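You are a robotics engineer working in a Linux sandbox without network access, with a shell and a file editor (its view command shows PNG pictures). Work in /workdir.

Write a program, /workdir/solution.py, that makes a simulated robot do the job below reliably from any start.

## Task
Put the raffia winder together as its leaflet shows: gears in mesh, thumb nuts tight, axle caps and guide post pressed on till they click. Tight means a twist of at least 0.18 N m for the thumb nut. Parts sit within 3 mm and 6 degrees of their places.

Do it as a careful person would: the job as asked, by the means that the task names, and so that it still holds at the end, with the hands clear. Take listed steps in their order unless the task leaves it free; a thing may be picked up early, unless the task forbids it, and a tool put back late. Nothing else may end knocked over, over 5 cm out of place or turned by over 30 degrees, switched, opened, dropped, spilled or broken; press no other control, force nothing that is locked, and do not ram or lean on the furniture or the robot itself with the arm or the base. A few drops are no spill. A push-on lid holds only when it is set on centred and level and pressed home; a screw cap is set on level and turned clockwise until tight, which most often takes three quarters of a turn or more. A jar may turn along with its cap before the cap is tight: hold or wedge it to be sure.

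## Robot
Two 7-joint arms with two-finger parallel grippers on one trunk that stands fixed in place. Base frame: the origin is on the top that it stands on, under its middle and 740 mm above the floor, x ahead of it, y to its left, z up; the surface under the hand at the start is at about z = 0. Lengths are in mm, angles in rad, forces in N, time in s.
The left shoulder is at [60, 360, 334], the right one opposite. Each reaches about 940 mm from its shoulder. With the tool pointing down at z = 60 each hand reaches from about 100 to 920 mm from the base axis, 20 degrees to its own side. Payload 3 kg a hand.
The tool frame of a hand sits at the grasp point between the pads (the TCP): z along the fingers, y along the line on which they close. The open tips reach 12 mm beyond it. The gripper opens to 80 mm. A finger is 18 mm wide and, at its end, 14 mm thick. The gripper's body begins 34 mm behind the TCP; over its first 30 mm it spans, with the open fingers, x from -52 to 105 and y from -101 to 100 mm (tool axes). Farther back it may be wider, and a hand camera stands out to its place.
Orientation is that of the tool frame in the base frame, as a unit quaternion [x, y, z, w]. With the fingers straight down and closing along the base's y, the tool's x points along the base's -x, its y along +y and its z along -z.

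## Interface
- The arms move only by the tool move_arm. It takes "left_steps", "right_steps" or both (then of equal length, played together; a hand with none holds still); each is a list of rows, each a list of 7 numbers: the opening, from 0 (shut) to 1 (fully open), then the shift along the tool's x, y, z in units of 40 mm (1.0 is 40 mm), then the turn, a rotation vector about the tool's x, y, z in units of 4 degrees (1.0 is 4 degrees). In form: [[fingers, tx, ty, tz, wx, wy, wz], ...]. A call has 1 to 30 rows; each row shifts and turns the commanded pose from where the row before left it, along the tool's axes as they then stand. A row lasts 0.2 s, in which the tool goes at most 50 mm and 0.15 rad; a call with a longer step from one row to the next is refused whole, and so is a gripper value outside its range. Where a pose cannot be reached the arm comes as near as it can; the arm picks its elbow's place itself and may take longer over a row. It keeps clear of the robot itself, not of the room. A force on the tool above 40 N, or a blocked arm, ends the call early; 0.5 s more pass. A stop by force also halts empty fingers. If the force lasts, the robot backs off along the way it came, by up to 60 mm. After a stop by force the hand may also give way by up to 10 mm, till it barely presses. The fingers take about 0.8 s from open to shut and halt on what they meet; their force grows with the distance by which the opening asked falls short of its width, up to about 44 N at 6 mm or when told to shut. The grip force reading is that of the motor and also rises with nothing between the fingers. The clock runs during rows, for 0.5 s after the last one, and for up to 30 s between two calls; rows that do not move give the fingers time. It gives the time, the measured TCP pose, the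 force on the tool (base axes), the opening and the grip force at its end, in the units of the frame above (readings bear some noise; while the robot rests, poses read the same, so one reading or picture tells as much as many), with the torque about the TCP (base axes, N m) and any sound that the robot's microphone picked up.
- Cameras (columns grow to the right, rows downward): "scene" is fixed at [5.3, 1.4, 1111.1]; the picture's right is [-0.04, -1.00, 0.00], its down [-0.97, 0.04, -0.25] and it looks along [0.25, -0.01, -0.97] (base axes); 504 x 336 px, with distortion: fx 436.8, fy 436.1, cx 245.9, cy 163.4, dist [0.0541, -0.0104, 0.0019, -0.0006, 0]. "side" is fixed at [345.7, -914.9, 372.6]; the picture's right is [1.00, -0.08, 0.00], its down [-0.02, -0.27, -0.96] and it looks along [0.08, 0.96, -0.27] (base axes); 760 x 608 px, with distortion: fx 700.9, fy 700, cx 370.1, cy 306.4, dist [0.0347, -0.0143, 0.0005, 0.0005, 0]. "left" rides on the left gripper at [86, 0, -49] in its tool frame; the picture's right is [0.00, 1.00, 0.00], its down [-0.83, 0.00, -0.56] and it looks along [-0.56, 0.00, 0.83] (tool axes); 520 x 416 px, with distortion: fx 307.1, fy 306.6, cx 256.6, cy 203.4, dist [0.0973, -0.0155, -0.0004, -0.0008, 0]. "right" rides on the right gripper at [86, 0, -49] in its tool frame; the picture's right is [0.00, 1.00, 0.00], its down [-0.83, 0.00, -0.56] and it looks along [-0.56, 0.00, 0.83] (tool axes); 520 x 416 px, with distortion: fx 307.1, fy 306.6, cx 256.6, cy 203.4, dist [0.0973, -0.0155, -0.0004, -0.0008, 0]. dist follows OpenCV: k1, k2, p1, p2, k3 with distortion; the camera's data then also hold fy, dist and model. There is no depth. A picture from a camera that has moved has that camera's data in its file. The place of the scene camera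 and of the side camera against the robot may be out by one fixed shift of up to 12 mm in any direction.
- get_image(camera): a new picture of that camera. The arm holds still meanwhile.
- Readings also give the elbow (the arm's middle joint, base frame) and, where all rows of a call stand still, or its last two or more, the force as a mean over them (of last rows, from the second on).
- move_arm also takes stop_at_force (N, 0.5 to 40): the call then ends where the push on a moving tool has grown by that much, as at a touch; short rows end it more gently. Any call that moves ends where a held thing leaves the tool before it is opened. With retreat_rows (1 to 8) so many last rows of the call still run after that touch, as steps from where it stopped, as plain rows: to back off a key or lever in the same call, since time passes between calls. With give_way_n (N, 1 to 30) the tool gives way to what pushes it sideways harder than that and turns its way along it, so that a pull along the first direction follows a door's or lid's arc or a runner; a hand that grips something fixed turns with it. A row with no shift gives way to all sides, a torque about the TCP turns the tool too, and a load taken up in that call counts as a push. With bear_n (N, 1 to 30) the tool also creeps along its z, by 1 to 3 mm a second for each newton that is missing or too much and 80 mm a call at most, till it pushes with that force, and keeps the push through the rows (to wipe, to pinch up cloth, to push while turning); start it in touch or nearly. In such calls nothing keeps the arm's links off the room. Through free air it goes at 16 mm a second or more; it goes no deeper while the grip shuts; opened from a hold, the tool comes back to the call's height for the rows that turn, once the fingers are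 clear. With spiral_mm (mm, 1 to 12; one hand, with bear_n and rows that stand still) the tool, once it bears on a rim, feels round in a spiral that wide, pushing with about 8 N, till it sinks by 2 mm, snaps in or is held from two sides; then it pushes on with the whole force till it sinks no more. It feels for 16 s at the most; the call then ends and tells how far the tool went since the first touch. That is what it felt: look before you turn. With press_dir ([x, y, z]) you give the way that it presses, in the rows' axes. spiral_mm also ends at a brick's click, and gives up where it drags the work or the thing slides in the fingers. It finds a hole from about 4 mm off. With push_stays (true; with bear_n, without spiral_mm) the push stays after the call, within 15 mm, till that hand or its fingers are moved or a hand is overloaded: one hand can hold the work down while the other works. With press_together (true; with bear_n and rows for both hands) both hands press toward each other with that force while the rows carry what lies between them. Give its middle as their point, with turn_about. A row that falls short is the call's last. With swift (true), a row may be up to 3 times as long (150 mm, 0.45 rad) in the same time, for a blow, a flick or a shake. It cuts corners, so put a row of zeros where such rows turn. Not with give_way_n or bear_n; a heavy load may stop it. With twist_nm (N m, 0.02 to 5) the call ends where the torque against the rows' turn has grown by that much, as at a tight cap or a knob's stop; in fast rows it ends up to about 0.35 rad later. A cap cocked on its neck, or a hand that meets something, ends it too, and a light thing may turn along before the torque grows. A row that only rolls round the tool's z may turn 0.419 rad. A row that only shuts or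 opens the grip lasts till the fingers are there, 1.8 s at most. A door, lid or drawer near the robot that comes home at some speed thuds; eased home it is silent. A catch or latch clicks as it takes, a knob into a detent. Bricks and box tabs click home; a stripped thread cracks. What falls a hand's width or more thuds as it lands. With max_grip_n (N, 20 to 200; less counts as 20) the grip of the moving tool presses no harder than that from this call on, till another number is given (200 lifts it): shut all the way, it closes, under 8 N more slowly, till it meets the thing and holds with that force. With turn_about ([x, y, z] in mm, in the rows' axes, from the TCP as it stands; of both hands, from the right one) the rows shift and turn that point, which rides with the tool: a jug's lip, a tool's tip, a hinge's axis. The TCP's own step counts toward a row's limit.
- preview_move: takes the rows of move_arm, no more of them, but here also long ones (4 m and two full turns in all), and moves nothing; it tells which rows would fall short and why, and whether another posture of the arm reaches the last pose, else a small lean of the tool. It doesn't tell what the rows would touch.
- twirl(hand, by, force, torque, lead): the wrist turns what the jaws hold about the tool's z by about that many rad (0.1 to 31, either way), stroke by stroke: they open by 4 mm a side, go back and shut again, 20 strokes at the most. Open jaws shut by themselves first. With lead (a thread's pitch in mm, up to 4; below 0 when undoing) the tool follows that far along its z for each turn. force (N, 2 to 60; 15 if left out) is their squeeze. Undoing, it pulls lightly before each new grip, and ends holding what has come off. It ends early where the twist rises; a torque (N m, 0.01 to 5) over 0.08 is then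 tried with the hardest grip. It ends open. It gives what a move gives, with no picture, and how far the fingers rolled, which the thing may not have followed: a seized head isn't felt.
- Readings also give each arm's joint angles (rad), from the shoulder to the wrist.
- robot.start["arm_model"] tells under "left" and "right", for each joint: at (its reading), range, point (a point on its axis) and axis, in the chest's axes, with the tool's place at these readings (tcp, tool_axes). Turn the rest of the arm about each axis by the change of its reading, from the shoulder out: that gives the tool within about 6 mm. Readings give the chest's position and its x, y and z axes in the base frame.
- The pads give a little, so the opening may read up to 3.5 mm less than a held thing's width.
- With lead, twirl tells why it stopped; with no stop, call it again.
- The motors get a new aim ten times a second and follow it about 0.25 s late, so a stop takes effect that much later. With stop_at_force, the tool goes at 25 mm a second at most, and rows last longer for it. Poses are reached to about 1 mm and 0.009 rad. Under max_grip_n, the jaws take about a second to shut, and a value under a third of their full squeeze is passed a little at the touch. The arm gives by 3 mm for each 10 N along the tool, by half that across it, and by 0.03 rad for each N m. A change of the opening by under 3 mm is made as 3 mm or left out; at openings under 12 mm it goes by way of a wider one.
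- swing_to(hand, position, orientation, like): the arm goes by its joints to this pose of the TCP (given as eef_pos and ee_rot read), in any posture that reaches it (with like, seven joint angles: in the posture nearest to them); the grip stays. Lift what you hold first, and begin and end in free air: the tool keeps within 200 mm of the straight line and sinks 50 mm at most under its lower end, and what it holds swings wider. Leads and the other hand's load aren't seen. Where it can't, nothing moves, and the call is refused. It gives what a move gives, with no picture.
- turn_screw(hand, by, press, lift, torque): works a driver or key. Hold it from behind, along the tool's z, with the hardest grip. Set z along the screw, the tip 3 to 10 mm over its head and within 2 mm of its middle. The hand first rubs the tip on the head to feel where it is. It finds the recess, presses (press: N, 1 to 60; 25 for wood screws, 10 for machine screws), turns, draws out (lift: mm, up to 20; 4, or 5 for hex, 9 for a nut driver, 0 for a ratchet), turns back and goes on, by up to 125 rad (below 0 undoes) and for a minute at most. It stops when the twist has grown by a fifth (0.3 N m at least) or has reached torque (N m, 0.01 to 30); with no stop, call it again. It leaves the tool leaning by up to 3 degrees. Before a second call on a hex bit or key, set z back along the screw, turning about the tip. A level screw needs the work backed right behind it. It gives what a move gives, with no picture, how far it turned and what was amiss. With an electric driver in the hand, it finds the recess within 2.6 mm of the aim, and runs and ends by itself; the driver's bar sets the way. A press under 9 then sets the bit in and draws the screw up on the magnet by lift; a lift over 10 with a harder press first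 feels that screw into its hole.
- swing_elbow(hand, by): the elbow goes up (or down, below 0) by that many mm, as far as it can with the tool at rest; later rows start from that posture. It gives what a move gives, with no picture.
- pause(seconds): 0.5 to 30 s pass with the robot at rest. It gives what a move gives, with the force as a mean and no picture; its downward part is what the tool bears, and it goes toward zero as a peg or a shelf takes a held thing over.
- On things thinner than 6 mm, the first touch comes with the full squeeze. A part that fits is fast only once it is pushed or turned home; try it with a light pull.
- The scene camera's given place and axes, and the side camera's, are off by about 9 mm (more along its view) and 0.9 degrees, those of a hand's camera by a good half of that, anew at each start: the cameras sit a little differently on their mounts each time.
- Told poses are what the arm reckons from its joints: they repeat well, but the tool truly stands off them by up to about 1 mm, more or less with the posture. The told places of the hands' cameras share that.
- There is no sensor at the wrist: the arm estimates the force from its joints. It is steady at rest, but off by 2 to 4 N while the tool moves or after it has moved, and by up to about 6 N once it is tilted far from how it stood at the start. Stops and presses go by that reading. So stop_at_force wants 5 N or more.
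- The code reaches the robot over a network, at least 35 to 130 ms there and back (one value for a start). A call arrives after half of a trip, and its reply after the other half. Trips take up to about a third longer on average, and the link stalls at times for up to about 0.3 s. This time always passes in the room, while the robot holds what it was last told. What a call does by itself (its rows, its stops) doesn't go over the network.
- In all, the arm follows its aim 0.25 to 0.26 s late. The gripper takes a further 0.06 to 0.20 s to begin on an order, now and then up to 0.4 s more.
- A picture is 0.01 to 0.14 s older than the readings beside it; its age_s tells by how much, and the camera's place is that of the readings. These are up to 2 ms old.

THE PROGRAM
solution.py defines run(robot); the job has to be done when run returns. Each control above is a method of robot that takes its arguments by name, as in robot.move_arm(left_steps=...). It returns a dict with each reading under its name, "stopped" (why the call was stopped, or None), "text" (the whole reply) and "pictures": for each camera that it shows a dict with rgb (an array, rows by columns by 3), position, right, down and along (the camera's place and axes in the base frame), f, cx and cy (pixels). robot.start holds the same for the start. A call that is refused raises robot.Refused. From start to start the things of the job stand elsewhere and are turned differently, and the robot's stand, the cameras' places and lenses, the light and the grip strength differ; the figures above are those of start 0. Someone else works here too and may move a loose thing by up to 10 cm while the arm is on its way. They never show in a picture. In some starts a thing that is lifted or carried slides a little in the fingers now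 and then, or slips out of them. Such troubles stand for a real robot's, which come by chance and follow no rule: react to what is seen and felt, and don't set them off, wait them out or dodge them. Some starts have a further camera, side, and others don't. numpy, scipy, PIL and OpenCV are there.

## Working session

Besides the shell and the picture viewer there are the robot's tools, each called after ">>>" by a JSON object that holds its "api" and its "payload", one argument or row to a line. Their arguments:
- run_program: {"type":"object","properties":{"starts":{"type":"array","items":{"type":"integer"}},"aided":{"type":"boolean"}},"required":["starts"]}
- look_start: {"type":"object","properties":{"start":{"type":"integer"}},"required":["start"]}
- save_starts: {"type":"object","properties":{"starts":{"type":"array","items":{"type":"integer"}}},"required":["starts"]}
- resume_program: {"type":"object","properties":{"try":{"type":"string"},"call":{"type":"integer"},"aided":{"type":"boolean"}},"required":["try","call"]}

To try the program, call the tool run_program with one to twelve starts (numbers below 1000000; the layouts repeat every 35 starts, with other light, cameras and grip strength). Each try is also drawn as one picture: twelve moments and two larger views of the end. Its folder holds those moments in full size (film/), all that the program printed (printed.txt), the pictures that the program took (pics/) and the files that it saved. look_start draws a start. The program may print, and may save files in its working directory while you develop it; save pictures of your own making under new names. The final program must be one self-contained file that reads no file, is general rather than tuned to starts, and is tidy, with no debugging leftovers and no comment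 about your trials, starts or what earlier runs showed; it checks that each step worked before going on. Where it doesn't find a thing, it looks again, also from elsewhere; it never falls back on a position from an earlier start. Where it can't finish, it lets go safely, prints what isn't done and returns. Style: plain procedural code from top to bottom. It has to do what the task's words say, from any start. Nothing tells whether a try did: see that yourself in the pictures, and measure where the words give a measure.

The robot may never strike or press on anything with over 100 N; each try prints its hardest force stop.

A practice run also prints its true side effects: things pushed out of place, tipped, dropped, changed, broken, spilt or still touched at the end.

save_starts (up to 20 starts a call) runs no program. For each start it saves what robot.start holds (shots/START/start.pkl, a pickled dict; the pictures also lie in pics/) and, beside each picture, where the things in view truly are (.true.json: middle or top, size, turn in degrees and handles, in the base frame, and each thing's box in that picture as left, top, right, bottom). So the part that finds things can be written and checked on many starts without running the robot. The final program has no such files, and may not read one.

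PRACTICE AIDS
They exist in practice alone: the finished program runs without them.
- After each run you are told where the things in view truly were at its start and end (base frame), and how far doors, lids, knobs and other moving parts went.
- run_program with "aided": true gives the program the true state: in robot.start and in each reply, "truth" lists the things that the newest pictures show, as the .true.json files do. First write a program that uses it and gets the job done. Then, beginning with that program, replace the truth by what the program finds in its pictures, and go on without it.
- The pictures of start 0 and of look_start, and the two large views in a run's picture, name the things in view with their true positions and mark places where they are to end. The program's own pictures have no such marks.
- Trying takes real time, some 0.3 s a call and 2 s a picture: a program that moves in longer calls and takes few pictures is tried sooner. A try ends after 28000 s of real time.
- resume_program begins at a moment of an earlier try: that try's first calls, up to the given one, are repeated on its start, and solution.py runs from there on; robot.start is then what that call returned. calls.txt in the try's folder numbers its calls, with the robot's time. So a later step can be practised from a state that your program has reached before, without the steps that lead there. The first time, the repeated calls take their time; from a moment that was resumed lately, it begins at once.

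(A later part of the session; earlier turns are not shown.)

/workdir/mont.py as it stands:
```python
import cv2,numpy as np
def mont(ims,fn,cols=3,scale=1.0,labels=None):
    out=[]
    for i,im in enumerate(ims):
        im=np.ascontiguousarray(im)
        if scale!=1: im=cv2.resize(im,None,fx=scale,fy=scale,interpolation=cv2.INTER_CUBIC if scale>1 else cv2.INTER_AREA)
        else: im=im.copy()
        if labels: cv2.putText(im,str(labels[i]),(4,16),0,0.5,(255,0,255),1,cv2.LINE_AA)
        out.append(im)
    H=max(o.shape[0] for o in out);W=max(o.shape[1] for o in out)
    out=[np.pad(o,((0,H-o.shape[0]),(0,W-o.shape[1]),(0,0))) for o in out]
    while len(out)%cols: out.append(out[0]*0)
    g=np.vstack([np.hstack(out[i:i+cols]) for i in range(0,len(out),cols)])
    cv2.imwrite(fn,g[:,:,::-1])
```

```bash
cd /workdir; cat src/f_parts.py
```

```text
# ------------------------------------------------------------------------------- handling one part

def feasible(options):
    """The options whose cost, which comes first in each, is finite, the cheapest first."""
    return sorted((option for option in options if option[0] < np.inf), key=lambda option: option[0])


def standing(part):
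    return lean_of(part['kind'], part['pose']) < 10 or part['kind'] == 'guard'


def holds_of(part):
    """The widths at which a part can be gripped, and where the fingertips go. A fallen one is held by its body."""
    kind, pose = part['kind'], part['pose']
    if standing(part):
        return [(SHAPES[kind]['hold'][0], pose[0] + SHAPES[kind]['hold'][1] * UP)]
    _, _, bottom, top, radius = solids(kind)[0]
    holds, lowest = [], max(bottom_of(kind, pose), 0) + 1.7
    for along, half in POST_HOLDS if kind == 'post' else [((bottom + top) / 2, radius)]:
        middle = placed(pose, [0, 0, along])
        holds.append((2 * half, middle - UP * min(8, middle[2] - lowest)))
    return holds


def hold_at(part, tool):
    return min(holds_of(part), key=lambda hold: np.linalg.norm((hold[1] - tool[0])[:2]))


def load_of(part, tool):
    """A part as the fingers hold it from this pose: its grip, how far they shift it, and how wide they open."""
    position, axes = compose(inverse(tool), part['pose'])
    width, tips = hold_at(part, tool)
    shift = local(tool, tips)[1]
    return dict(kind=part['kind'], grip=(position - [0, shift, 0], axes), width=width, shift=abs(shift),
                opening=min(width + 12 + 2 * abs(shift), 80), standing=standing(part))


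def guard_grips(pose):
    """Tool poses across the guard, with costs. Near the leaflet they are off its middle and rolled away."""
    pose = shifted(pose, UP * max(0, -pose[0][2]))
    lifting = mesh((5, 2.5, 0, -1), (0, 4), (0, 4, 8), range(-42, 43, 7), (90, -90))
    sliding = mesh([-0.5], (4, 8), [14], (-100, -42, -28, 28, 42, 100), (90, -90))
    for depth, roll, off, along, yaw in np.vstack([lifting, sliding]):
        sunk = depth + (22 + off / 2) * np.sin(np.radians(roll))
        tool = compose(pose, ([-off, along, TIPS - sunk], turn(y=-roll) @ tool_axes(yaw)))
        if lowest_corner(tool, hand_boxes(min(56 + 2 * off, 80))) > 0.5:
            firmness = abs(along) / 50 if off > ONLY_SLID else (along / 40) ** 2 + (5 - depth) ** 2 / 6
            yield tool, firmness + roll / 4 + off / 8


def grips_of(part, tilts):
    """Tool poses from which a part can be gripped, with costs. A fallen one needs scope for tilting the tool."""
    kind, pose = part['kind'], part['pose']
    if kind == 'guard':
        yield from guard_grips(pose)
        return
    axis, stances = pose[1][:, 2], [(tilt, 0) for tilt in tilts] + [(0, -4), (0, 4), (tilts[-1], 4)]
    yaws = range(0, 360, 15) if abs(axis[2]) > 0.98 else np.degrees(np.arctan2(axis[1], axis[0])) + np.array([0, 180])
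    for (_, tips), (tilt, off), yaw in itertools.product(holds_of(part), stances, yaws):
        axes, middle = tool_axes(yaw, tilt), np.array([off - 5 * np.sin(np.radians(tilt)), 0, 8])
        lowest = min(axes[2] @ ([x, 0, TIPS] - middle) for x in (-9, 9))
        left = min(lean_of(kind, (tips, tool_axes(0, end) @ axes.T @ pose[1])) for end in (-28, 55))
        cost = (tilt / 22) ** 2 if standing(part) else (left - max(lean_of(kind, pose) - 85, 0)) / 5
        yield (tips - lowest * UP - axes @ middle, axes), cost + abs(off) / 4


def backed_off(tool, distance=60):
    return shifted(tool, distance * unit(UP - tool[1][:, 2]))


def tool_at(seat, grip, lowest=0):
    """The tool's pose for a part on its seat, or above that if the tool may go no lower."""
    tool = compose(seat, inverse(grip))
    return shifted(tool, UP * max(0, lowest - tool[0][2]))


def hover(seat, grip, job):
    """The tool's pose for a part that hangs above its seat, clear of the pin."""
    return compose(shifted(seat, UP * (job['tip'] + 14 - seat[0][2])), inverse(grip))


def seat_options(hand, load, job, cloud, known):
    """The job's seats that a load reaches, with their costs, the cheapest first."""
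    options, opening = [], min(load['width'] + 8, 80)
    for seat in job['seats']:
        tool = tool_at(seat, load['grip'], job['lowest'])
        key = hand, *np.round(tool[0]), *np.round(tool[1].flat, 2)
        if key not in known:
            above = hover(seat, load['grip'], job)
            target, eye = local(state['kit'][hand], placed(above, [[0, 0, 0], CAMERA_PLACE]))
            known[key] = pose_cost(hand, tool, opening, cloud) + strain(hand, above) / 4
            known[key] += 2 * behind_shape('base', target[None], eye, 8)[0]
            known[key] += sum(pose_cost(hand, (tool[0], turn(z=swing) @ tool[1]), opening + 4, cloud) / 4
                              for swing in job.get('swing', ()))
        options.append((known[key], seat))
    return feasible(options)


def tried(means, pose):
    """Whether a hand's grip, or a push, has been tried before from about this pose."""
    return any(means == other and np.linalg.norm(pose[0] - before[0]) < 12
               and np.linalg.norm(turn_vector(before[1].T @ pose[1])) < 7 for other, before in state['no good'])


def grip_options(part, tilts, without=()):
    """The hands and tool poses that can take a part, with their costs, the cheapest first."""
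    cloud, options = cloud_of(all_things(*without)), []
    for (tool, cost), hand in itertools.product(grips_of(part, tilts), HANDS):
        if not tried(hand, tool) and strain(hand, backed_off(tool)) < np.inf:
            options.append((cost + pose_cost(hand, tool, load_of(part, tool)['opening'], cloud), hand, tool))
    return feasible(options)


def direct_plan(part, job, without=()):
    """The cost, hand and tool pose of the best grip that takes a part straight to its seat."""
    cloud, known, best = cloud_of(all_things(part, *without)), {}, (np.inf, None, None)
    tilts = job['tilts'] if standing(part) else ALL_TILTS
    for cost, hand, tool in grip_options(part, tilts, without) if standing(part) or part['kind'] == 'post' else ():
        cost += 0.4 * state['parked'][hand]
        if cost < best[0]:
            seats = seat_options(hand, load_of(part, tool), job, cloud, known)
            if seats and cost + seats[0][0] < best[0]:
                best = cost + seats[0][0], hand, tool
    return best


def look_closely(part, view, tool):
    """Measures a part anew from nearby; gives the tool pose that follows it, or None if it lies otherwise."""
    kind, before, tips = part['kind'], part['pose'], hold_at(part, tool)[1]
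    take_in(view)
    if kind not in LOOSE:
        others, free = all_things(part), kind in state['fallen'] and abs(bottom_of(kind, before)) > 0.3
        pose, _ = search_pose([view], kind, before, mesh(range(-4, 5), range(-4, 5), [0]), range(-2, 3), others)
        part['pose'], match = fit_pose([view], kind, pose, np.array([2, 2, 0.2 + free, free, free, 1]), others)
        if match < 0.2:
            forget(part)
            note_fall(kind, before[0])
    agreement = before[1][:, 2] @ part['pose'][1][:, 2]
    if all(other is not part for other in state['loose']) or (
            abs(agreement) if kind in EITHER_WAY_UP else agreement) < np.cos(np.radians(6)):
        return None
    if kind == 'guard':
        return compose(part['pose'], compose(inverse(before), tool))
    return shifted(tool, hold_at(part, tool)[1] - tips)


def note_miss(part, hand, tool):
    """Notes a grip that has failed. A doubtful part that cannot be gripped is taken for something else."""
    state['no good'].append((hand, tool))
    part['misses'] = part.get('misses', 0) + 1
    if part['misses'] >= 3 and part['kind'] in LOOSE and part['score'] < SURE + 0.1:
        forget(part)
        state['fixed'].append(part)


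def pick_up(part, hand, tool):
    """Looks at a part from nearby, grips it and lifts it; tells whether it is in the hand.

    A part that the fingers have to shift far is only slid to where the next grip can be a firm one.
    """
    load = load_of(part, tool)
    park(other_hand(hand), tool[0])
    if not travel(hand, backed_off(tool), load['opening']):
        state['no good'].append((hand, tool))
        return False
    tool = look_closely(part, look(hand), tool)
    if not tool or pose_cost(hand, tool, load['opening'], cloud_of(all_things())) == np.inf:
        return False
    touched = move(hand, [backed_off(tool, 40), tool], step=5, rest=1, stop_at_force=10)['stopped']
    if np.linalg.norm(tool_pose(hand)[0] - tool[0]) < (2.5 if touched else 5):
        set_opening(hand, 0, max_grip_n=20 if part['kind'] in SOFT or load['shift'] > ONLY_SLID else 200)
    if not -5 < grip_width(hand) - load['width'] < 2:
        note_miss(part, hand, tool)
    elif load['shift'] > ONLY_SLID:
        part['pose'] = shifted(part['pose'], (compose(tool, load['grip'])[0] - part['pose'][0]) * [1, 1, 0])
    else:
        forget(part)
        state['load'][hand] = load_of(part, tool_pose(hand))
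    if not state['load'][hand]:
        set_opening(hand, min(load['opening'], load['width'] + 12))
        move(hand, [backed_off(tool)], step=20)
        return False
    points, where = cloud_of(all_things())[0], (part['kind'], part['pose'])
    above = points[beside(*where, points) < 3, 2].max(initial=0) - bottom_of(*where)
    move(hand, [shifted(tool, UP * (above + 15)) if above > 30 else backed_off(tool)], step=20)
    return True


def check_grip(hand, view):
    """Looks how the held part sits, and whether it has slid or swung in the fingers; gives its outline's match."""
    load, tool = state['load'][hand], view['tool']
    kind, frame = load['kind'], turn(z=to_polar(hand, tool)[[0, 3]].sum())
    yaws = np.arange(-12, 12.1, 1.5) if 'teeth' in SHAPES[kind] else [0]
    along, spin = 3 if kind == 'guard' else 0.8, 3 * ('period' in SHAPES[kind])
    shifts = mesh(np.linspace(-along, along, 9), [0], [0]) @ frame.T
    pose, _ = search_pose([view], kind, compose(tool, load['grip']), shifts, yaws)
    kept = fit_pose([view], kind, pose, np.array([along, 0.1, 0.3, 0, 0.1, spin]), frame=frame)
    swings = [compose((np.array([0, 0, 6]), turn(y=swing)), shifted(compose(inverse(tool), pose), [0, 0, -6]))
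              for swing in np.arange(-10, 10.1, 2)]
    shifts = mesh(range(-3, 4), [0], np.arange(-9, 1.1, 0.5)) @ frame.T
    slid = max((search_pose([view], kind, compose(tool, grip), shifts) for grip in swings), key=lambda found: found[1])
    slid = fit_pose([view], kind, slid[0], np.array([1, 0.1, 1, 0.5, 2, spin]), frame=frame)
    pose, match = slid if load['standing'] and slid[1] > kept[1] + 0.12 else kept
    if match > 0.25:
        load['grip'] = compose(inverse(tool), pose)
    return match


def let_go(hand):
    """Opens the fingers; gives the part as it is left."""
    load = state['load'][hand]
    part = dict(kind=load['kind'], pose=compose(tool_pose(hand), load['grip']), score=1, eye=tool_pose(hand)[0])
    state['load'][hand] = None
    set_opening(hand, min(load['width'] + 8, 80))
    return part


def rise(hand, clear_of):
    """Lifts the fingers well above the given height."""
    tool = tool_pose(hand)
    move(hand, [shifted(tool, UP * max(45, clear_of + 30 - tool[0][2]))], step=20, rest=1)


def spot_job(load, spot, cloud):
    """The job of leaving a part on a place of the table, turned any way that leaves room round it.

    A fallen part is tilted toward upright with the tool, as far as the hand clears the table with a small drop.
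    The post, which cannot stand, is laid flat.
    """
    kind, options = load['kind'], []
    for axes in [tool_axes(0, tilt) @ load['grip'][1] for tilt in END_TILTS]:
        seat = resting(kind, spot, axes)
        drop = max(0, 3.5 - lowest_corner(tool_at(seat, load['grip']), hand_boxes(0)))
        options.append((abs(lean_of(kind, seat) - 90 * (kind == 'post')) + drop ** 2 / 8, axes, drop))
    _, axes, drop = (0, np.eye(3), 0) if load['standing'] else min(options, key=lambda option: option[0])
    seats = [shifted(resting(kind, spot, turn(z=yaw) @ axes), drop * UP) for yaw in range(0, 360, 15)]
    return dict(seats=[seat for seat in seats if beside(kind, seat, cloud[0]).min() > 20], spot=spot, lowest=0,
                tip=16 + seats[0][0][2])


def best_spots(part, hand, load, toward, cost_after):
    """The cost of leaving a part on the free place that best suits what is to come, and the best few such jobs."""
    cloud = cloud_of(all_things(part))
    spots = mesh(range(120, 561, 20), range(-500, 501, 20), [0])
    room = cdist(spots[:, :2], cloud[0][:, :2]).min(1) + 1
    cramped = (70 / room) ** 2 * (1 if load['standing'] else 4)
    detour = cdist(spots, [part['pose'][0], toward]).sum(1) / 250
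    options = []
    for i in np.argsort(detour + cramped):
        if len(options) < 12 and room[i] > 40 and on_free_table(spots[i]) and all(
                np.linalg.norm(spots[i] - job['spot']) > 55 for _, job in options):
            job = spot_job(load, spots[i], cloud)
            for cost, seat in seat_options(hand, load, job, cloud, {})[:1]:
                pose = seat if part['kind'] == 'post' else upright(spots[i], yaw_of(seat[1]))
                cost += cost_after(dict(part, pose=pose))
                options.append((cost + detour[i] / 2 + cramped[i] / 2 * (not load['standing']), job))
    options.sort(key=lambda option: option[0])
    return options[0][0] if options else np.inf, [job for _, job in options[:4]]


def set_down(hand, jobs):
    """Leaves the held part on the first free place that it gets to, or else right below; tells which it was."""
    load, cloud = state['load'][hand], cloud_of(all_things())
    options = ((seat, job) for job in jobs for _, seat in seat_options(hand, load, job, cloud, {})[:2])
    seat = next((seat for seat, job in options if travel(hand, hover(seat, load['grip'], job))), None)
    if seat and load['standing']:
        check_grip(hand, look(hand))
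    tool = tool_pose(hand)
    lowest = tool_at(seat, load['grip'])[0][2] - 2 if seat else TIPS
    move(hand, [shifted(tool, UP * (lowest - tool[0][2]))], step=4, stop_at_force=7)
    part = let_go(hand)
    if seat and load['standing'] and lean_of(load['kind'], part['pose']) < 15:
        state['loose'].append(dict(part, pose=upright(part['pose'][0] * [1, 1, 0], yaw_of(part['pose'][1]))))
    else:
        note_fall(load['kind'], tool[0])
    rise(hand, part['pose'][0][2] + height_of(load['kind']))
    return bool(seat)


def aside_plan(part, toward, cost_after):
    """The cost, hand, tool pose and jobs of the best way to stand a part elsewhere on the table."""
    options, best = grip_options(part, ALL_TILTS), (np.inf, None, None, None)
    for hand in HANDS:
        for cost, _, tool in [option for option in options if option[1] == hand][:1 if standing(part) else 3]:
            if cost + 3 < best[0]:
                spot_cost, jobs = best_spots(part, hand, load_of(part, tool), toward, cost_after)
                best = min(best, (cost + spot_cost, hand, tool, jobs), key=lambda plan: plan[0])
    return best


def clear_away(part, place):
    """The plan that takes a part well away from a place."""
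    return aside_plan(part, part['pose'][0], lambda left: (90 / (beside(left['kind'], left['pose'], place) + 1)) ** 4)


def next_move(kind, job):
    """The part to pick up next for a job, the hand, its pose, and the jobs of setting it down on the way, if any.

    A part that lies on the work comes first. One that no grip takes straight to its seat goes by way of the
    table, and one that is hemmed in is freed. If none is to be seen, it may lie under the guard.
    """
    parts = [part for part in loose(kind) if bottom_of(kind, part['pose']) > 8] or loose(kind)
    plans = [(*direct_plan(part, job), None, part) for part in parts] + [(np.inf, None, None, None, None)]
    for part in parts:
        if min(plan[0] for plan in plans) > GOOD_PLAN:
            plan = aside_plan(part, job['seats'][0][0], lambda left: direct_plan(left, job, [part])[0])
            plans.append((*plan, part))
    for part, other in itertools.product(parts, state['loose']):
        if min(plan[0] for plan in plans) > 2 * GOOD_PLAN and other is not part and other['kind'] != 'post' and \
                beside(other['kind'], other['pose'], part['pose'][0]) < 110:
            for freed, _, _ in grip_options(part, ALL_TILTS, [other])[:1]:
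                cost, *plan = clear_away(other, part['pose'][0])
                plans.append((cost + freed + (3 if standing(part) else 12), *plan, other))
    for guard in [guard for guard in loose('guard') if guard['pose'][0][2] > 8 and not parts]:
        state['last seen'][kind] = guard['pose'][0] * [1, 1, 0]
        plans.append((*clear_away(guard, guard['pose'][0]), guard))
    _, hand, tool, aside, part = min(plans, key=lambda plan: plan[0])
    return part if hand else None, hand, tool, aside


def blocked(part, points, shift):
    """Whether firm things are in the way of these points of a fallen part."""
    firm = cloud_of(state['fixed'] + state['fitted'])[0]
    firm = firm[np.abs(firm[:, 2] - bottom_of(part['kind'], part['pose']) - 14) < 12]
    room = [cdist((points + share * shift)[:, :2], firm[:, :2]).min() for share in np.linspace(0, 1, 40)]
    return min(room) < min(holds_of(part)[0][0] / 2 - 4, room[0] - 2)


def pushes_of(part):
    """Where to push a fallen part, which way and how far: along its length to where it can be gripped, or round."""
    kind, pose = part['kind'], part['pose']
    middle, half, width = middle_of(kind, pose), half_length(kind, pose), holds_of(part)[0][0]
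    own, along_base = unit(half * [1, 1, 0]), state['kit']['right'][1][:, 1]
    ways = [own] + [along_base * np.sign(own @ along_base)] * bool(abs(own @ along_base) > 0.96)
    for distance, sign, way in itertools.product(range(30, 271, 30), (1, -1), ways):
        shift = sign * (distance - 20) * way
        if not blocked(part, middle + np.outer([-1, 0, 1], half), shift) and grip_options(
                dict(part, pose=shifted(pose, shift)), ALL_TILTS, state['loose']):
            for aside in (0, 6, -6):
                yield middle - sign * half + aside * np.cross(UP, way), sign * way, distance
    for distance, along, sign in itertools.product((25, 12), (0.9, -0.9, 0.5, -0.5), (1, -1)):
        way, point = sign * np.cross(UP, own), middle + along * half
        if not blocked(part, point[None], (distance - 6) * way):
            yield point - way * (width / 2 - 6), way, distance


def shove(part):
    """Pushes a fallen part out of a narrow place with the shut fingers; tells whether they have got at it."""
    cloud = cloud_of(all_things(part))
    for point, way, distance in pushes_of(part) if part['kind'] == 'guard' or not standing(part) else ():
        heading, options = np.degrees(np.arctan2(way[1], way[0])), []
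        if tried('push', upright(point, heading)):
            continue
        for hand, yaw, tilt in itertools.product(HANDS, range(0, 360, 90), (0, -14, -22, 25, 45)):
            start = point - 24 * way, tool_axes(heading + yaw, tilt)
            start = shifted(start, UP * (point[2] - 1.2 - lowest_corner(start, hand_boxes(0)[-5:])))
            poses = [shifted(start, along * way) for along in np.linspace(0, distance + 12, 12)]
            if pose_cost(hand, start, 0, cloud) < np.inf:
                options.append((sum(pose_cost(hand, tool, 0, cloud) for tool in poses) + abs(tilt), hand, poses))
        for _, hand, poses in feasible(options)[:2]:
            park(other_hand(hand), point)
            if travel(hand, backed_off(poses[0]), 0):
                if not move(hand, poses[:1], step=5, rest=1, stop_at_force=10)['stopped']:
                    move(hand, poses[-1:], step=5, stop_at_force=12)
                state['no good'].append(('push', upright(point, heading)))
                forget(part)
                note_fall(part['kind'], part['pose'][0] + tool_pose(hand)[0] - poses[0][0])
                move(hand, [backed_off(tool_pose(hand))], step=20)
                return True
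    return False


def fetch(kind, job):
    """Gets a part into a hand, in a grip that suits its seat; gives the hand."""
    searched, pushes = False, 0
    for _ in range(30):
        while state['to find']:
            searched = state['to find'] == {kind}
            search_for([state['to find'].pop()])
        if not searched and not any(part['score'] > SURE for part in loose(kind)):
            search_for([kind])
        part, hand, tool, aside = next_move(kind, job)
        searched = bool(part) and part['kind'] != kind
        if not part:
            pushes += 1
            if pushes > 6 or not any(shove(part) for part in loose(kind)):
                raise Trouble(f'the {kind} cannot be gripped' if loose(kind) else f'no {kind} is to be seen')
        elif pick_up(part, hand, tool):
            if not aside:
                return hand
            if not set_down(hand, aside):
                state['no good'].append((hand, tool))
            searched = False
    raise Trouble(f'the {kind} does not stay in the fingers')
```

```bash
cd /workdir; cat src/g_steps.py; cat /tmp/pv.py; cat mk.py
```

```text
# ------------------------------------------------------------------------------ fitting the parts

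def job_for(place, height, yaws=range(0, 360, 15), along=None, **more):
    """Where a part is to sit: on the pin at this place of the base, its underside at this height."""
    top = PINS[place][1] if place in PINS else 18
    seats = [compose(state['kit']['right'], upright([0, along or place, height], yaw)) for yaw in yaws]
    return dict(seats=seats, tip=top, entry=top, lowest=top - PALM_ROOM, slack=3, tilts=(0, 12, 25)) | more


def seat_for(hand, seat):
    """A seat as the given hand finds it."""
    return compose(state['kit'][hand], compose(inverse(state['kit']['right']), seat))


def bring_over(hand, job):
    """Takes the held part to just above its pin and measures part and base there; gives the seat, or None."""
    load = state['load'][hand]
    for _, seat in seat_options(hand, load, job, cloud_of(all_things()), {})[:5]:
        seat = seat_for(hand, seat)
        if travel(hand, hover(seat, load['grip'], job)):
            view = look(hand)
            check_grip(hand, view)
            held = dict(kind=load['kind'], pose=compose(view['tool'], load['grip']))
            kit, _ = fit_pose([view], 'base', state['kit'][hand], np.array([0.5, 0.5, 0.2, 0, 0, 0.1]),
                              state['fitted'] + state['loose'] + [held])
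            return compose(kit, compose(inverse(state['kit'][hand]), seat))
    return None


def underside(hand):
    return placed(tool_pose(hand), state['load'][hand]['grip'][0])[2]


def lower(hand, seat, job):
    """Feels the held part down its pin, circling on the tip and turning on teeth or a square; tells if it is down."""
    grip, twists, spirals = state['load'][hand]['grip'], list(job.get('twists', ())), [2.5, 4]
    above = compose(shifted(seat, UP * (job['entry'] + 4 - seat[0][2])), inverse(grip))
    move(hand, [hover(seat, grip, job)], step=12)
    if not move(hand, [above], step=5, rest=1, stop_at_force=14)['stopped']:
        settle(hand, above)
    depth = tool_at(seat, grip, job['lowest'] + 1.5)[0][2]
    while tool_pose(hand)[0][2] > depth + job['slack']:
        tool = tool_pose(hand)
        move(hand, [shifted(tool, UP * (depth - 1.5 - tool[0][2]))], step=3, stop_at_force=14)
        part = compose(tool_pose(hand), grip)
        if tool_pose(hand)[0][2] < depth + job['slack']:
            break
        if part[0][2] < job['entry'] - 4 and twists:
            lifted = [shifted(part, 3 * UP), (part[0] + 3 * UP, turn(z=twists.pop(0)) @ seat[1])]
            move(hand, [compose(pose, inverse(grip)) for pose in lifted], step=12, rest=1)
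        elif spirals:
            move(hand, [], rest=2, bear_n=9, spiral_mm=spirals.pop(0), press_dir=(-UP @ tool[1]).tolist())
        else:
            move(hand, [shifted(tool_pose(hand), UP * (job['tip'] + 14 - underside(hand)))], step=10)
            return False
    return True


def rolls(opening, *angles):
    """Rows that only roll the tool; positive angles are clockwise from above."""
    return [[opening / 80, 0, 0, 0, 0, 0, angle / 4] for angle in angles]


def screw(hand, seat):
    """Spins a thumb nut down with a light grip, then turns it with a firm one; tells whether it has got tight.

    It is tight when the twist ends two strokes running.
    """
    end = seat[0] + UP * (TIPS - 2), turn(z=-48) @ tool_pose(hand)[1]
    spin = 3 * (rolls(34, 0, -24, -24, -24, -24) + rolls(22.5, 0, 24, 24, 24, 24))
    regrip = rolls(34, 0, -24, -24, 0, 0, 6, 6, 0) + rolls(0, 0, 0, 0)
    state['opening'][hand], jams = 34, 0

    def play(rows, **options):
        stopped = str(call('move_arm', **{hand + '_steps': rows}, **options)['stopped'] or '')
        empty = grip_width(hand) < 15
        if stopped or options:
            set_opening(hand, 34)
            move(hand, [end])
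        return 'empty' if empty else 'tight' if 'torque' in stopped else 'jammed' if stopped else 'free'

    if move(hand, [end], stop_at_force=20)['stopped']:
        return False
    for spins in (8, 1, 1, 1, 1, 2, 2):
        results = [play(spin) for _ in range(spins)]
        for _ in range(2):
            results += [play(regrip), play(rolls(0, *[3] * 12), twist_nm=TIGHT)]
        jams += results.count('jammed')
        if results.count('tight') == 2 or 'empty' in results or jams > 2:
            break
    return results.count('tight') == 2


def press(hand):
    """Presses the held cap or post on, the second time harder, until it clicks."""
    for force in (22, 34):
        if not state['clicked']:
            move(hand, [shifted(tool_pose(hand), -20 * UP)], step=2, stop_at_force=force)
            move(hand, [], rest=2)


def push_home(hand, top):
    """Presses on the top of a cap or the post with the shut fingertips until it clicks."""
    cloud, now = cloud_of(all_things()), tool_pose(hand)[1]
    above = min(((top + UP * (TIPS + 20), tool_axes(yaw)) for yaw in range(0, 360, 15)), key=lambda pose: (
        pose_cost(hand, shifted(pose, -24 * UP), 0, cloud) + np.linalg.norm(turn_vector(now.T @ pose[1])) / 90))
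    state['loose'].append(dict(kind='cap', pose=upright(top - height_of('cap') * UP)))
    arrived = travel(hand, above, 0)
    state['loose'].pop()
    for _ in range(2):
        if arrived and not state['clicked']:
            move(hand, [shifted(above, -42 * UP)], step=4, stop_at_force=39)
            move(hand, [above], step=10, rest=1)
    move(hand, [shifted(tool_pose(hand), 25 * UP)], step=20)
    set_opening(hand, 40)


def on_pin(view, kind, seat, rises):
    """The pose, so far above its seat, at which a view best shows a part on its pin, and its outline's match."""
    yaws = np.linspace(-180, 180, 9) / SHAPES[kind]['teeth'] if 'teeth' in SHAPES[kind] else [0]
    pose, _ = search_pose([view], kind, seat, mesh([0], [0], rises), yaws, all_things())
    freedom = np.array([0.4, 0.4, 0.5, 0, 0, 4 * ('period' in SHAPES[kind])])
    return fit_pose([view], kind, pose, freedom, all_things())


def stuck_on_pin(view, kind, seat):
    """Whether a view shows a part that has stayed above its seat; if so, it is listed as one to be picked up."""
    pose, match = on_pin(view, kind, seat, range(5, 30))
    if match > SURE:
        state['loose'].append(dict(kind=kind, pose=pose, score=match, eye=view['camera'][0]))
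        state['to find'].discard(kind)
    return match > SURE


def confirm(hand, kind, seat):
    """Looks whether a part sits on its seat, if need be also from elsewhere, and lists it as fitted if so."""
    views = []
    for side in (None, 0, -80):
        view = look(hand) if side is None else view_of(seat[0], 220, side, (0, -12, 12, 28))
        if view:
            views.append(view)
            pose, match = on_pin(view, kind, seat, range(-2, 3))
            higher, higher_match = on_pin(view, kind, seat, range(6, 19))
            if match > 0.25 and (match > higher_match - 0.1 or higher[0][2] < seat[0][2] + 4):
                state['fitted'].append(dict(kind=kind, pose=pose, score=match))
                return True
    if not any(stuck_on_pin(view, kind, seat) for view in views):
        note_fall(kind, seat[0])
    return False


def put_back(hand):
    """Leaves whatever a hand holds on the nearest free place of the table."""
    load = state['load'][hand]
    if load:
        part = dict(kind=load['kind'], pose=compose(tool_pose(hand), load['grip']))
        set_down(hand, best_spots(part, hand, load, part['pose'][0], lambda left: 0)[1])


def deliver(hand, job):
    """Takes the held part down its pin and lets go; gives where it is, or None if it has had to be put back."""
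    for _ in range(2):
        seat = bring_over(hand, job)
        if seat and lower(hand, seat, job):
            if state['load'][hand]['kind'] in PRESSED:
                press(hand)
            return upright(seat[0], yaw_of(let_go(hand)['pose'][1]))
    put_back(hand)
    return None


def caught_by_pin(hand, load, job):
    """The seat of a part that has slipped right above its pin and dropped onto it, or None."""
    seat = seat_for(hand, job['seats'][0])
    if np.linalg.norm((compose(tool_pose(hand), load['grip'])[0] - seat[0])[:2]) < 8:
        set_opening(hand, min(load['width'] + 8, 80))
        rise(hand, job['tip'])
        view = look(hand)
        if on_pin(view, load['kind'], seat, range(-2, 3))[1] > SURE:
            state['to find'].discard(load['kind'])
            return seat
        stuck_on_pin(view, load['kind'], seat)
    return None


def install(kind, job):
    """One attempt to take a part from the table to its seat; tells whether it sits there."""
    hand = fetch(kind, job)
    state['clicked'], load = False, state['load'][hand]
    try:
        seat = deliver(hand, job)
    except Slip:
        seat = caught_by_pin(hand, load, job)
        if not seat:
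            raise
    if not seat:
        return False
    tight = kind != 'nut' or screw(hand, seat)
    rise(hand, max(job['tip'], seat[0][2] + height_of(kind)))
    seat = shifted(seat, -UP * job.get('sinks', 0))
    if kind in PRESSED and not state['clicked']:
        push_home(hand, seat[0] + UP * height_of(kind))
    if not confirm(hand, kind, seat):
        return False
    if not tight or kind in PRESSED and not state['clicked']:
        raise Trouble(f'the {kind} does not ' + ('click' if tight else 'get tight'))
    return True


def fit(kind, job):
    """Fits a part, beginning anew if it jams or is lost on the way."""
    for _ in range(8):
        try:
            if install(kind, job):
                return
        except Slip as slip:
            print(f'Looking for it again: {slip}.')
    raise Trouble(f'the {kind} does not get to its seat')


def yaw_on_base(kind):
    part = next(part for part in state['fitted'] if part['kind'] == kind)
    return yaw_of(state['kit']['right'][1].T @ part['pose'][1])


def meshing_yaws(kind, neighbour):
    """The yaws at which a gear's gaps take the teeth of the gear before it."""
    own, other = (360 / SHAPES[gear]['teeth'] for gear in (kind, neighbour))
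    phase = (yaw_on_base(neighbour) + 90) / other
    return 90 + (0.5 - phase + np.arange(SHAPES[kind]['teeth'])) * own


def job_of(kind, place):
    if kind in ('bush', 'spool'):
        return job_for(place, 18)
    if kind == 'small gear':
        return job_for(place, 28, [90, -90])
    if kind == 'middle gear':
        return job_for(place, 28, meshing_yaws(kind, 'small gear'), twists=(2.5, -2.5, 5, -5, 7.5, -7.5, 10, -10))
    if kind == 'large gear':
        yaws = [yaw for yaw in meshing_yaws(kind, 'middle gear') if abs(wrap(yaw, 90)) <= 9]
        return job_for(place, 28, yaws, twists=(2, -2, 4, -4, 6, -6, 8, -8))
    if kind == 'pillar':
        return job_for(place, 18, entry=52.5)
    if kind == 'guard':
        return job_for(place, 46, [0], along=-53, entry=52.5, lowest=0)
    if kind == 'nut':
        return job_for(place, 58, tilts=(0,), swing=(-48, 48), slack=1.6, sinks=6)
    if kind == 'wheel':
        return job_for(place, 53.7, [-90 + wrap(yaw_on_base('large gear'), 90)], twists=(2, -2, 4, -4, 6, -6))
    if kind == 'reel':
        return job_for(place, 53.5, entry=126, twists=(12, 24, 36, 48, 60, 72, 84))
    if kind == 'core':
        return job_for(place, 59, entry=106)
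    if kind == 'flange':
        return job_for(place, 107)
    if kind == 'cap':
        return job_for(place, PINS[place][1] - 8, tilts=(0,), lowest=0, sinks=4.5)
    return job_for(place, 4, tilts=(0,), entry=13, sinks=4)


STEPS = [('bush', TALL_AXLE), ('bush', SHORT_AXLE), ('bush', MEDIUM_AXLE), ('small gear', TALL_AXLE),
         ('middle gear', SHORT_AXLE), ('large gear', MEDIUM_AXLE), ('pillar', NEAR_STUD), ('pillar', FAR_STUD),
         ('guard', TALL_AXLE), ('nut', FAR_STUD), ('nut', NEAR_STUD), ('wheel', MEDIUM_AXLE), ('reel', TALL_AXLE),
         ('core', TALL_AXLE), ('flange', TALL_AXLE), ('cap', TALL_AXLE), ('cap', MEDIUM_AXLE), ('spool', WOODEN_PIN),
         ('post', POST_HOLE)]


def begin(robot):
    state.clear()
    state.update({'robot': robot, 'reading': robot.start, 'fitted': [], 'last seen': {}, 'no good': [], 'mount': {},
                  'fix': dict.fromkeys(HANDS, np.zeros(6)), 'opening': dict.fromkeys(HANDS, 80), 'clicked': False,
                  'load': dict.fromkeys(HANDS), 'parked': dict.fromkeys(HANDS, False), 'fallen': set(),
                  'to find': set()})
    for hand in HANDS:
        state['mount'][hand] = compose(inverse(tool_pose(hand)), make_view(robot.start['pictures'][hand])['told'])


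def run(robot):
    begin(robot)
    try:
        survey()
        for kind, place in STEPS:
            fit(kind, job_of(kind, place))
        print('The winder is put together.')
    except (Trouble, robot.Refused) as trouble:
        print(f'Stopped: {trouble}. Not fitted:', ', '.join(kind for kind, _ in STEPS[len(state['fitted']):]))
    for hand, action in itertools.product(HANDS, (put_back, park)):
        try:
            action(hand)
        except (Trouble, robot.Refused) as trouble:
            print(f'While clearing the {hand} hand: {trouble}.')
from tv import *
import tv
def views_before(run,n,k=3):
    L=[l for l in loadlog(run) if int(l['name'].split()[0])<=n][-k:]
    return [sview(l) for l in L]
if __name__=='__main__':
  ims=[]
  for run,n,near in (('038_start14',170,(126,281)),('038_start21',179,(165,207)),('038_start9',154,(69,214)),('038_start8',196,(-245,157))):
    V=views_before(run,n);K=state['kit']['right']
    pose,sc=find_post(V,placed(K,[*near,0]));print(run,sc,local(K,middle_of('post',pose)),lean_of('post',pose),[local(K,v['camera'][0]).round() for v in V])
    for v in V:
        im=drawthing(v,'post',pose,3); ims.append(crop(v,im,middle_of('post',pose),3,200))
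  mont(ims,'v/a.png',3)
# python mk.py [until] [run_dir step] ; extra.py is appended when present and EXTRA=1
import sys,os,base64,pickle
src=''.join(open('src/'+f).read() for f in sorted(os.listdir('src')) if f.endswith('.py'))
if sys.argv[1:2]==['final']: open('solution.py','w').write(src); sys.exit()
until=int(sys.argv[1]) if len(sys.argv)>1 else 99
res=''
if len(sys.argv)>3:
    b=open(f'runs/{sys.argv[2]}/state_{sys.argv[3]}.pkl','rb').read();res=base64.b64encode(b).decode();print('resume at call',pickle.loads(b)['n'])
extra=open('extra.py').read() if os.environ.get('EXTRA') else ''
open('solution.py','w').write(src+extra+open('dev.py').read()+f'\nUNTIL={until}\nRESUME={res!r}\n'+("DEV['verbose']=1\n" if os.environ.get('V') else ''))
```

```bash
cd /workdir; cat tv.py; cat dev.py; ls runs | tail -30; grep -n "post" runs/038_start14/dev.txt | head -40
```

```text
import os,pickle,json,time,sys
exec(''.join(open('src/'+f).read() for f in sorted(os.listdir('src')) if f.endswith('.py')))
from mont import mont
np.set_printoptions(suppress=True,precision=2,linewidth=200)
def truth(s):
    return json.load(open(f'shots/{s%35}/pics/000_scene.true.json'))['things']
def truekit(s):
    g=[x for x in truth(s) if x['name']=='gear guard'][0];R=turn(z=g['yaw']+90)
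    return np.array([*g['centre'][:2],0])-R@[115,0,0],R
def toolpose(r,h): return np.array(r[h+'_eef_pos'],float),Rotation.from_quat(r[h+'_ee_rot']).as_matrix()
def lview(l):
    h=l['hand']
    v=make_view(l['pic']) if h=='scene' else make_view(l['pic'],toolpose(l['r'],h),l['r'][h+'_grip_width'])
    v['rgb']=l['pic']['rgb'];v['name']=l['name'];v['hand']=h;return v
def draw(v,X,scale=1,col=(0,255,0),im=None):
    if im is None: im=cv2.resize(v['rgb'],None,fx=scale,fy=scale,interpolation=cv2.INTER_CUBIC)
    for u in project(v,X): cv2.circle(im,(int(round((u[0]+.5)*scale-.5)),int(round((u[1]+.5)*scale-.5))),int(scale>1.4),col,-1)
    return im
def drawthing(v,kind,pose,scale=1,im=None,col=(0,255,0)):
    return draw(v,placed(pose,edges_in(v,kind,pose)[0]),scale,col,im)
NAME={'brass bush':'bush','hand wheel':'wheel','card core':'core','top flange':'flange','small raffia spool':'spool','thumb nut':'nut','gear guard':'guard'}
def trueparts(T):
    out=[]
    for x in T:
        k=NAME.get(x['name'],x['name'])
        if k in SHAPES: out.append(dict(kind=k,pose=upright([*x['centre'][:2],x['foot_top_z'][0]],x['yaw']+(11.25 if k=='middle gear' else 90 if k=='guard' else 0)),tilt=x['tilt']))
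    return out
def loadlog(run): return pickle.load(open(f'runs/{run}/log.pkl','rb'))
def sview(l,final=None):
    """view as the program saw it, with state restored"""
    state.clear(); state.update(pickle.loads(l['state'])); state['reading']=l['r']
    if final: state['fix']=final['fix']
    h=l['hand']; v=make_view(l['pic'],opening=l['r'][h+'_grip_width']); v['tool']=compose(v['told'],inverse(state['mount'][h]))
    v=corrected(v,state['fix'][h]); v['rgb']=l['pic']['rgb']; v['name']=l['name']; v['hand']=h; return v
def nview(run,l):
    """view with state restored and the camera calibrated anew"""
    F=pickle.load(open('fix24.pkl','rb'));s=int(run.split('start')[1])
    if not run.startswith('024'): return sview(l)
    v=sview(l,dict(fix={h:F[s,h][0] for h in HANDS}));state['kit']={h:F[s,h][1] for h in HANDS};return v
def crop(v,im,centre,scale,half=110):
    u=(project(v,np.array(centre))*scale).astype(int);h=int(half*scale)
    im=np.pad(im,((h,h),(h,h),(0,0)));u=np.clip(u,0,[im.shape[1]-2*h,im.shape[0]-2*h]);return im[u[1]:u[1]+2*h,u[0]:u[0]+2*h]
def nearest_truth(l,kind,pos):
    T=l['truth'];T=T['things'] if isinstance(T,dict) else T or []
    T=[x for x in T if NAME.get(x['name'],x['name'])==kind]
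    return min(T,key=lambda x:np.linalg.norm(np.array(x['centre'])-pos)) if T else None


# DEV ONLY
import pickle, base64, traceback, time
np.set_printoptions(suppress=True, precision=1, linewidth=200)
DEV = dict(n=0, log=[], tag='', cpu=0)
NAME={'brass bush':'bush','hand wheel':'wheel','card core':'core','top flange':'flange','small raffia spool':'spool','thumb nut':'nut','gear guard':'guard'}
def say(*a):
    with open('dev.txt', 'a') as f: print(f'[{DEV["n"]}]', *a, file=f)
def _wrap(name, after=None, before=None):
    f = globals().get(name)
    if f is None: return
    def g(*a, **k):
        pre = before(*a, **k) if before else None
        r = f(*a, **k)
        if after: after(r, pre, *a, **k)
        return r
    globals()[name] = g
def _truth(kind, near):
    T = DEV.get('truth') or []
    T = T['things'] if isinstance(T, dict) else T
    L = [x for x in T if NAME.get(x['name'], x['name']) == kind]
    if not L: return None
    x = min(L, key=lambda x: np.linalg.norm(np.array(x['centre']) - near))
    return x
def _err(kind, pose):
    x = _truth(kind, pose[0])
    if x is None: return ''
    c = placed(pose, [0, 0, height_of(kind) / 2])
    s = f'err {c - np.array(x["centre"])} tilt {x["tilt"]}'
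    if 'period' in SHAPES[kind]:
        s += f' yawerr {wrap(yaw_of(pose[1]) - x["yaw"] - (11.25 if kind == "middle gear" else 90 if kind == "guard" else 0), 360 / SHAPES[kind].get("teeth", 2 if kind=="guard" else 4)):.1f}'
    return s
def _call(r, pre, control, **k):
    DEV['n'] += 1
    if control == 'get_image':
        DEV['truth'] = r.get('truth')
        DEV['log'].append(dict(name=f'{DEV["n"]} {DEV["tag"]}', hand=k['camera'], pic=r['pictures'][k['camera']], truth=r.get('truth'),
                               r={a: b for a, b in state['reading'].items() if a != 'pictures'},
                               state=pickle.dumps({a: b for a, b in state.items() if a not in ('robot', 'reading')})))
    elif control == 'preview_move':
        if 'every row' not in r['text']: say('PREVIEW', r['text'][:160].replace('\n', ' '))
    else:
        extra = [l for l in r['text'].split('\n') if not l.startswith(('left_', 'right_', 't:', 'chest', 'left joints', 'right joints', 'stop', 'truth'))]
        h = k.get('hand') or ('left' if 'left_steps' in k else 'right')
        if r['stopped'] or extra or DEV.get('verbose'):
            say(' ', control[:5], h[0], tool_pose(h)[0], 'F', np.array(r[h + '_force']), 'Mz', r[h + '_moment'][2], 'w', r[h + '_grip_width'], '|', (r['stopped'] or '')[11:95], '|', ' '.join(extra)[:300])
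        if abs(r[h + '_joint angles'][2]) > 0.9 and abs(DEV.get('q3' + h, 0)) <= 0.9: say('ELBOW', h, np.array(r[h + '_joint angles']), r[h + '_elbow'])
        DEV['q3' + h] = r[h + '_joint angles'][2]
def _d(h, t):
    c = to_polar(h, t); return f'{h[0]}{c[1]:.0f} y{c[3]:.0f} t{c[4]:.0f} ro{c[5]:.0f}'
_wrap('call', _call)
_wrap('pick_up', lambda r, pre, part, hand, tool: say('pick', part['kind'], part['pose'][0], _d(hand, tool), 'score', round(part['score'], 2), r, *(['LEAN', round(lean_of(part['kind'], part['pose']))] if lean_of(part['kind'], part['pose']) > 3 else []), 'w', grip_width(hand), _err(part['kind'], part['pose'])))
def _cg(r, pre, hand, view):
    load = state['load'][hand]
    if not load: return
    say('grip', np.round(r, 2), 'moved', load['grip'][0] - pre[0], turn_vector(load['grip'][1] @ pre[1].T), _err(load['kind'], compose(view['tool'], load['grip'])))
_wrap('check_grip', _cg, lambda hand, view: state['load'][hand]['grip'])
_wrap('bring_over', lambda r, pre, hand, job: say('over', _d(hand, tool_pose(hand)), *(('seat', r[0], 'shift', (r[0] - job['seats'][0][0])) if r else ('NONE',))))
_wrap('lower', lambda r, pre, hand, seat, job: say('lowered', r, round(underside(hand), 1), 'off', (placed(tool_pose(hand), state['load'][hand]['grip'][0]) - seat[0])[:2]))
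def _conf(r, pre, hand, kind, seat):
    say('confirm', r, 'seat yaw', round(yaw_of(seat[1]), 1))
_wrap('on_pin', lambda r, pre, view, kind, seat, rises: say('on pin', r[0][0] - seat[0], 'yaw', round(yaw_of(r[0][1]), 1), 'match', round(r[1], 2), _err(kind, r[0])))
_wrap('confirm', _conf)
_wrap('set_down', lambda r, pre, hand, job: say('set down', r, tool_pose(hand)[0], _d(hand, tool_pose(hand))))
for _n in ('post', 'guard'): _wrap('find_' + _n, lambda r, pre, views, *a, kind=_n: say('find', kind, len(views), local(state['kit']['right'], middle_of(kind, r[0])), half_length(kind, r[0]), round(r[1], 2), round(lean_of(kind, r[0])), _err(kind, r[0])))
_wrap('shove', lambda r, pre, part: say('shove', r, part['kind']))
_wrap('stuck_on_pin', lambda r, *a: say('stuck', r))
_wrap('caught_by_pin', lambda r, *a: say('caught', bool(r)))
_wrap('search_for', lambda r, pre, kinds: len(kinds) == 1 and say('found', [(p['pose'][0].round().tolist(), round(lean_of(p['kind'], p['pose'])), round(float(p['score']), 2), _err(p['kind'], p['pose'])) for p in loose(kinds[0])]), lambda kinds: say('search', [k for k in kinds if missing(k) > 0], [(p['kind'], round(p['score'], 2)) for p in state['loose'] if p['score'] < SURE]))
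_wrap('calibrate_hand', lambda r, pre, hand, kit: say('calib', hand, r[0], r[1][0], round(yaw_of(r[1][1]), 2), len(r[2])))
_wrap('survey', lambda r, pre: say('survey', 'leaflet', [local(state['kit']['right'], f['pose'][0]) for f in state['fixed'] if f['kind'] == 'leaflet'], ' '.join(f'{p["kind"]}:{p["score"]:.2f}' for p in state['loose'])))
def _save(i):
    pickle.dump(dict({a: b for a, b in state.items() if a not in ('robot', 'reading')}, n=DEV['n'], i=i), open(f'state_{i}.pkl', 'wb'))
def _fit_before(kind, *a):
    i = len(state['fitted']); _save(i); DEV['tag'] = kind
    say('=====', i, kind, 't', state['reading']['t'])
    if i >= UNTIL: raise KeyboardInterrupt
_wrap('fit', None, _fit_before)
_run = run
def run(robot):
    global survey, STEPS
    if RESUME:
        saved = pickle.loads(base64.b64decode(RESUME))
        DEV['n'] = saved.pop('n'); STEPS = STEPS[saved.pop('i'):]
        survey = lambda: state.update({'fallen': set(), 'to find': set(), **saved})
        def _begin(robot): state.update(robot=robot, reading=robot.start, clicked=False)
        globals()['begin'] = _begin
    try:
        _run(robot)
    except KeyboardInterrupt:
        pass
    except Exception:
        print(traceback.format_exc()[-1500:])
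    finally:
        say('end t', state['reading']['t'], 'cpu', round(time.process_time()))
        pickle.dump(DEV['log'], open('log.pkl', 'wb'))
036_start41
036_start42
036_start43
036_start44
036_start45
036_start47
036_start55
036_start68
037_start48
037_start49
037_start50
037_start51
037_start52
037_start53
037_start54
037_start57
037_start58
037_start59
037_start60
037_start63
038_start0
038_start11
038_start14
038_start17
038_start2
038_start21
038_start4
038_start5
038_start8
038_start9
7:[56] survey leaflet [array([166.,  62.,   0.])] guard:1.00 post:1.00 wheel:0.76 middle gear:0.79 spool:0.76 flange:0.79 reel:0.69 bush:0.90 bush:0.86 nut:0.78 large gear:0.55 pillar:0.81 core:0.76 cap:0.82 small gear:0.67 cap:0.82 bush:0.80 pillar:0.77 nut:0.72
43:[132] ===== 4 post t 272.2
44:[138] pick post [484.7 254.9   0.3] l437 y14 t0 ro0 score 1 True w 21.9 
45:[140] DROP post [437.6 203.5 169.6] kit [ 53.  138.6 169.6] -16
47:[142] search ['post'] []
48:[152] find post 3 [197.2 151.9  38.4] [ -1.7 -42.2  20.1] 0.39 64 
49:[161] find post 3 [177.1  31.5  19.7] [-6.4 45.2 -9.9] 0.31 102 
50:[170] find post 3 [126.3 281.6  12.5] [16.9 43.   7.1] 0.76 81 
53:[178] pick post [493.4 303.1   5.3] l465 y-114 t-28 ro0 score 1 False LEAN 81 w 33.9 
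55:[186] pick post [496.2 304.6   5.4] l466 y66 t53 ro0 score 1 True LEAN 81 w 19.2 
63:[196] search ['post'] []
65:[206] find post 3 [136.6  77.    5.7] [46.3 -2.4  6.3] 0.36 82 
68:[217] find post 3 [-27.   24.7  35.7] [16.7 40.5 16.5] 0.26 69 
71:[227] find post 3 [ 20.9 117.9  55.2] [-15.1 -40.1  18.7] 0.25 66 
72:[236] find post 3 [10.1 -1.3 40.4] [-38.4 -12.6  23.5] 0.39 60 
74:[245] find post 3 [ -44.  -134.9   57.3] [33.9 32.1 -3.1] 0.29 94 
75:[254] find post 3 [-26.9 172.4 -14.5] [-9.8  6.4 45.3] 0.4 15 
```

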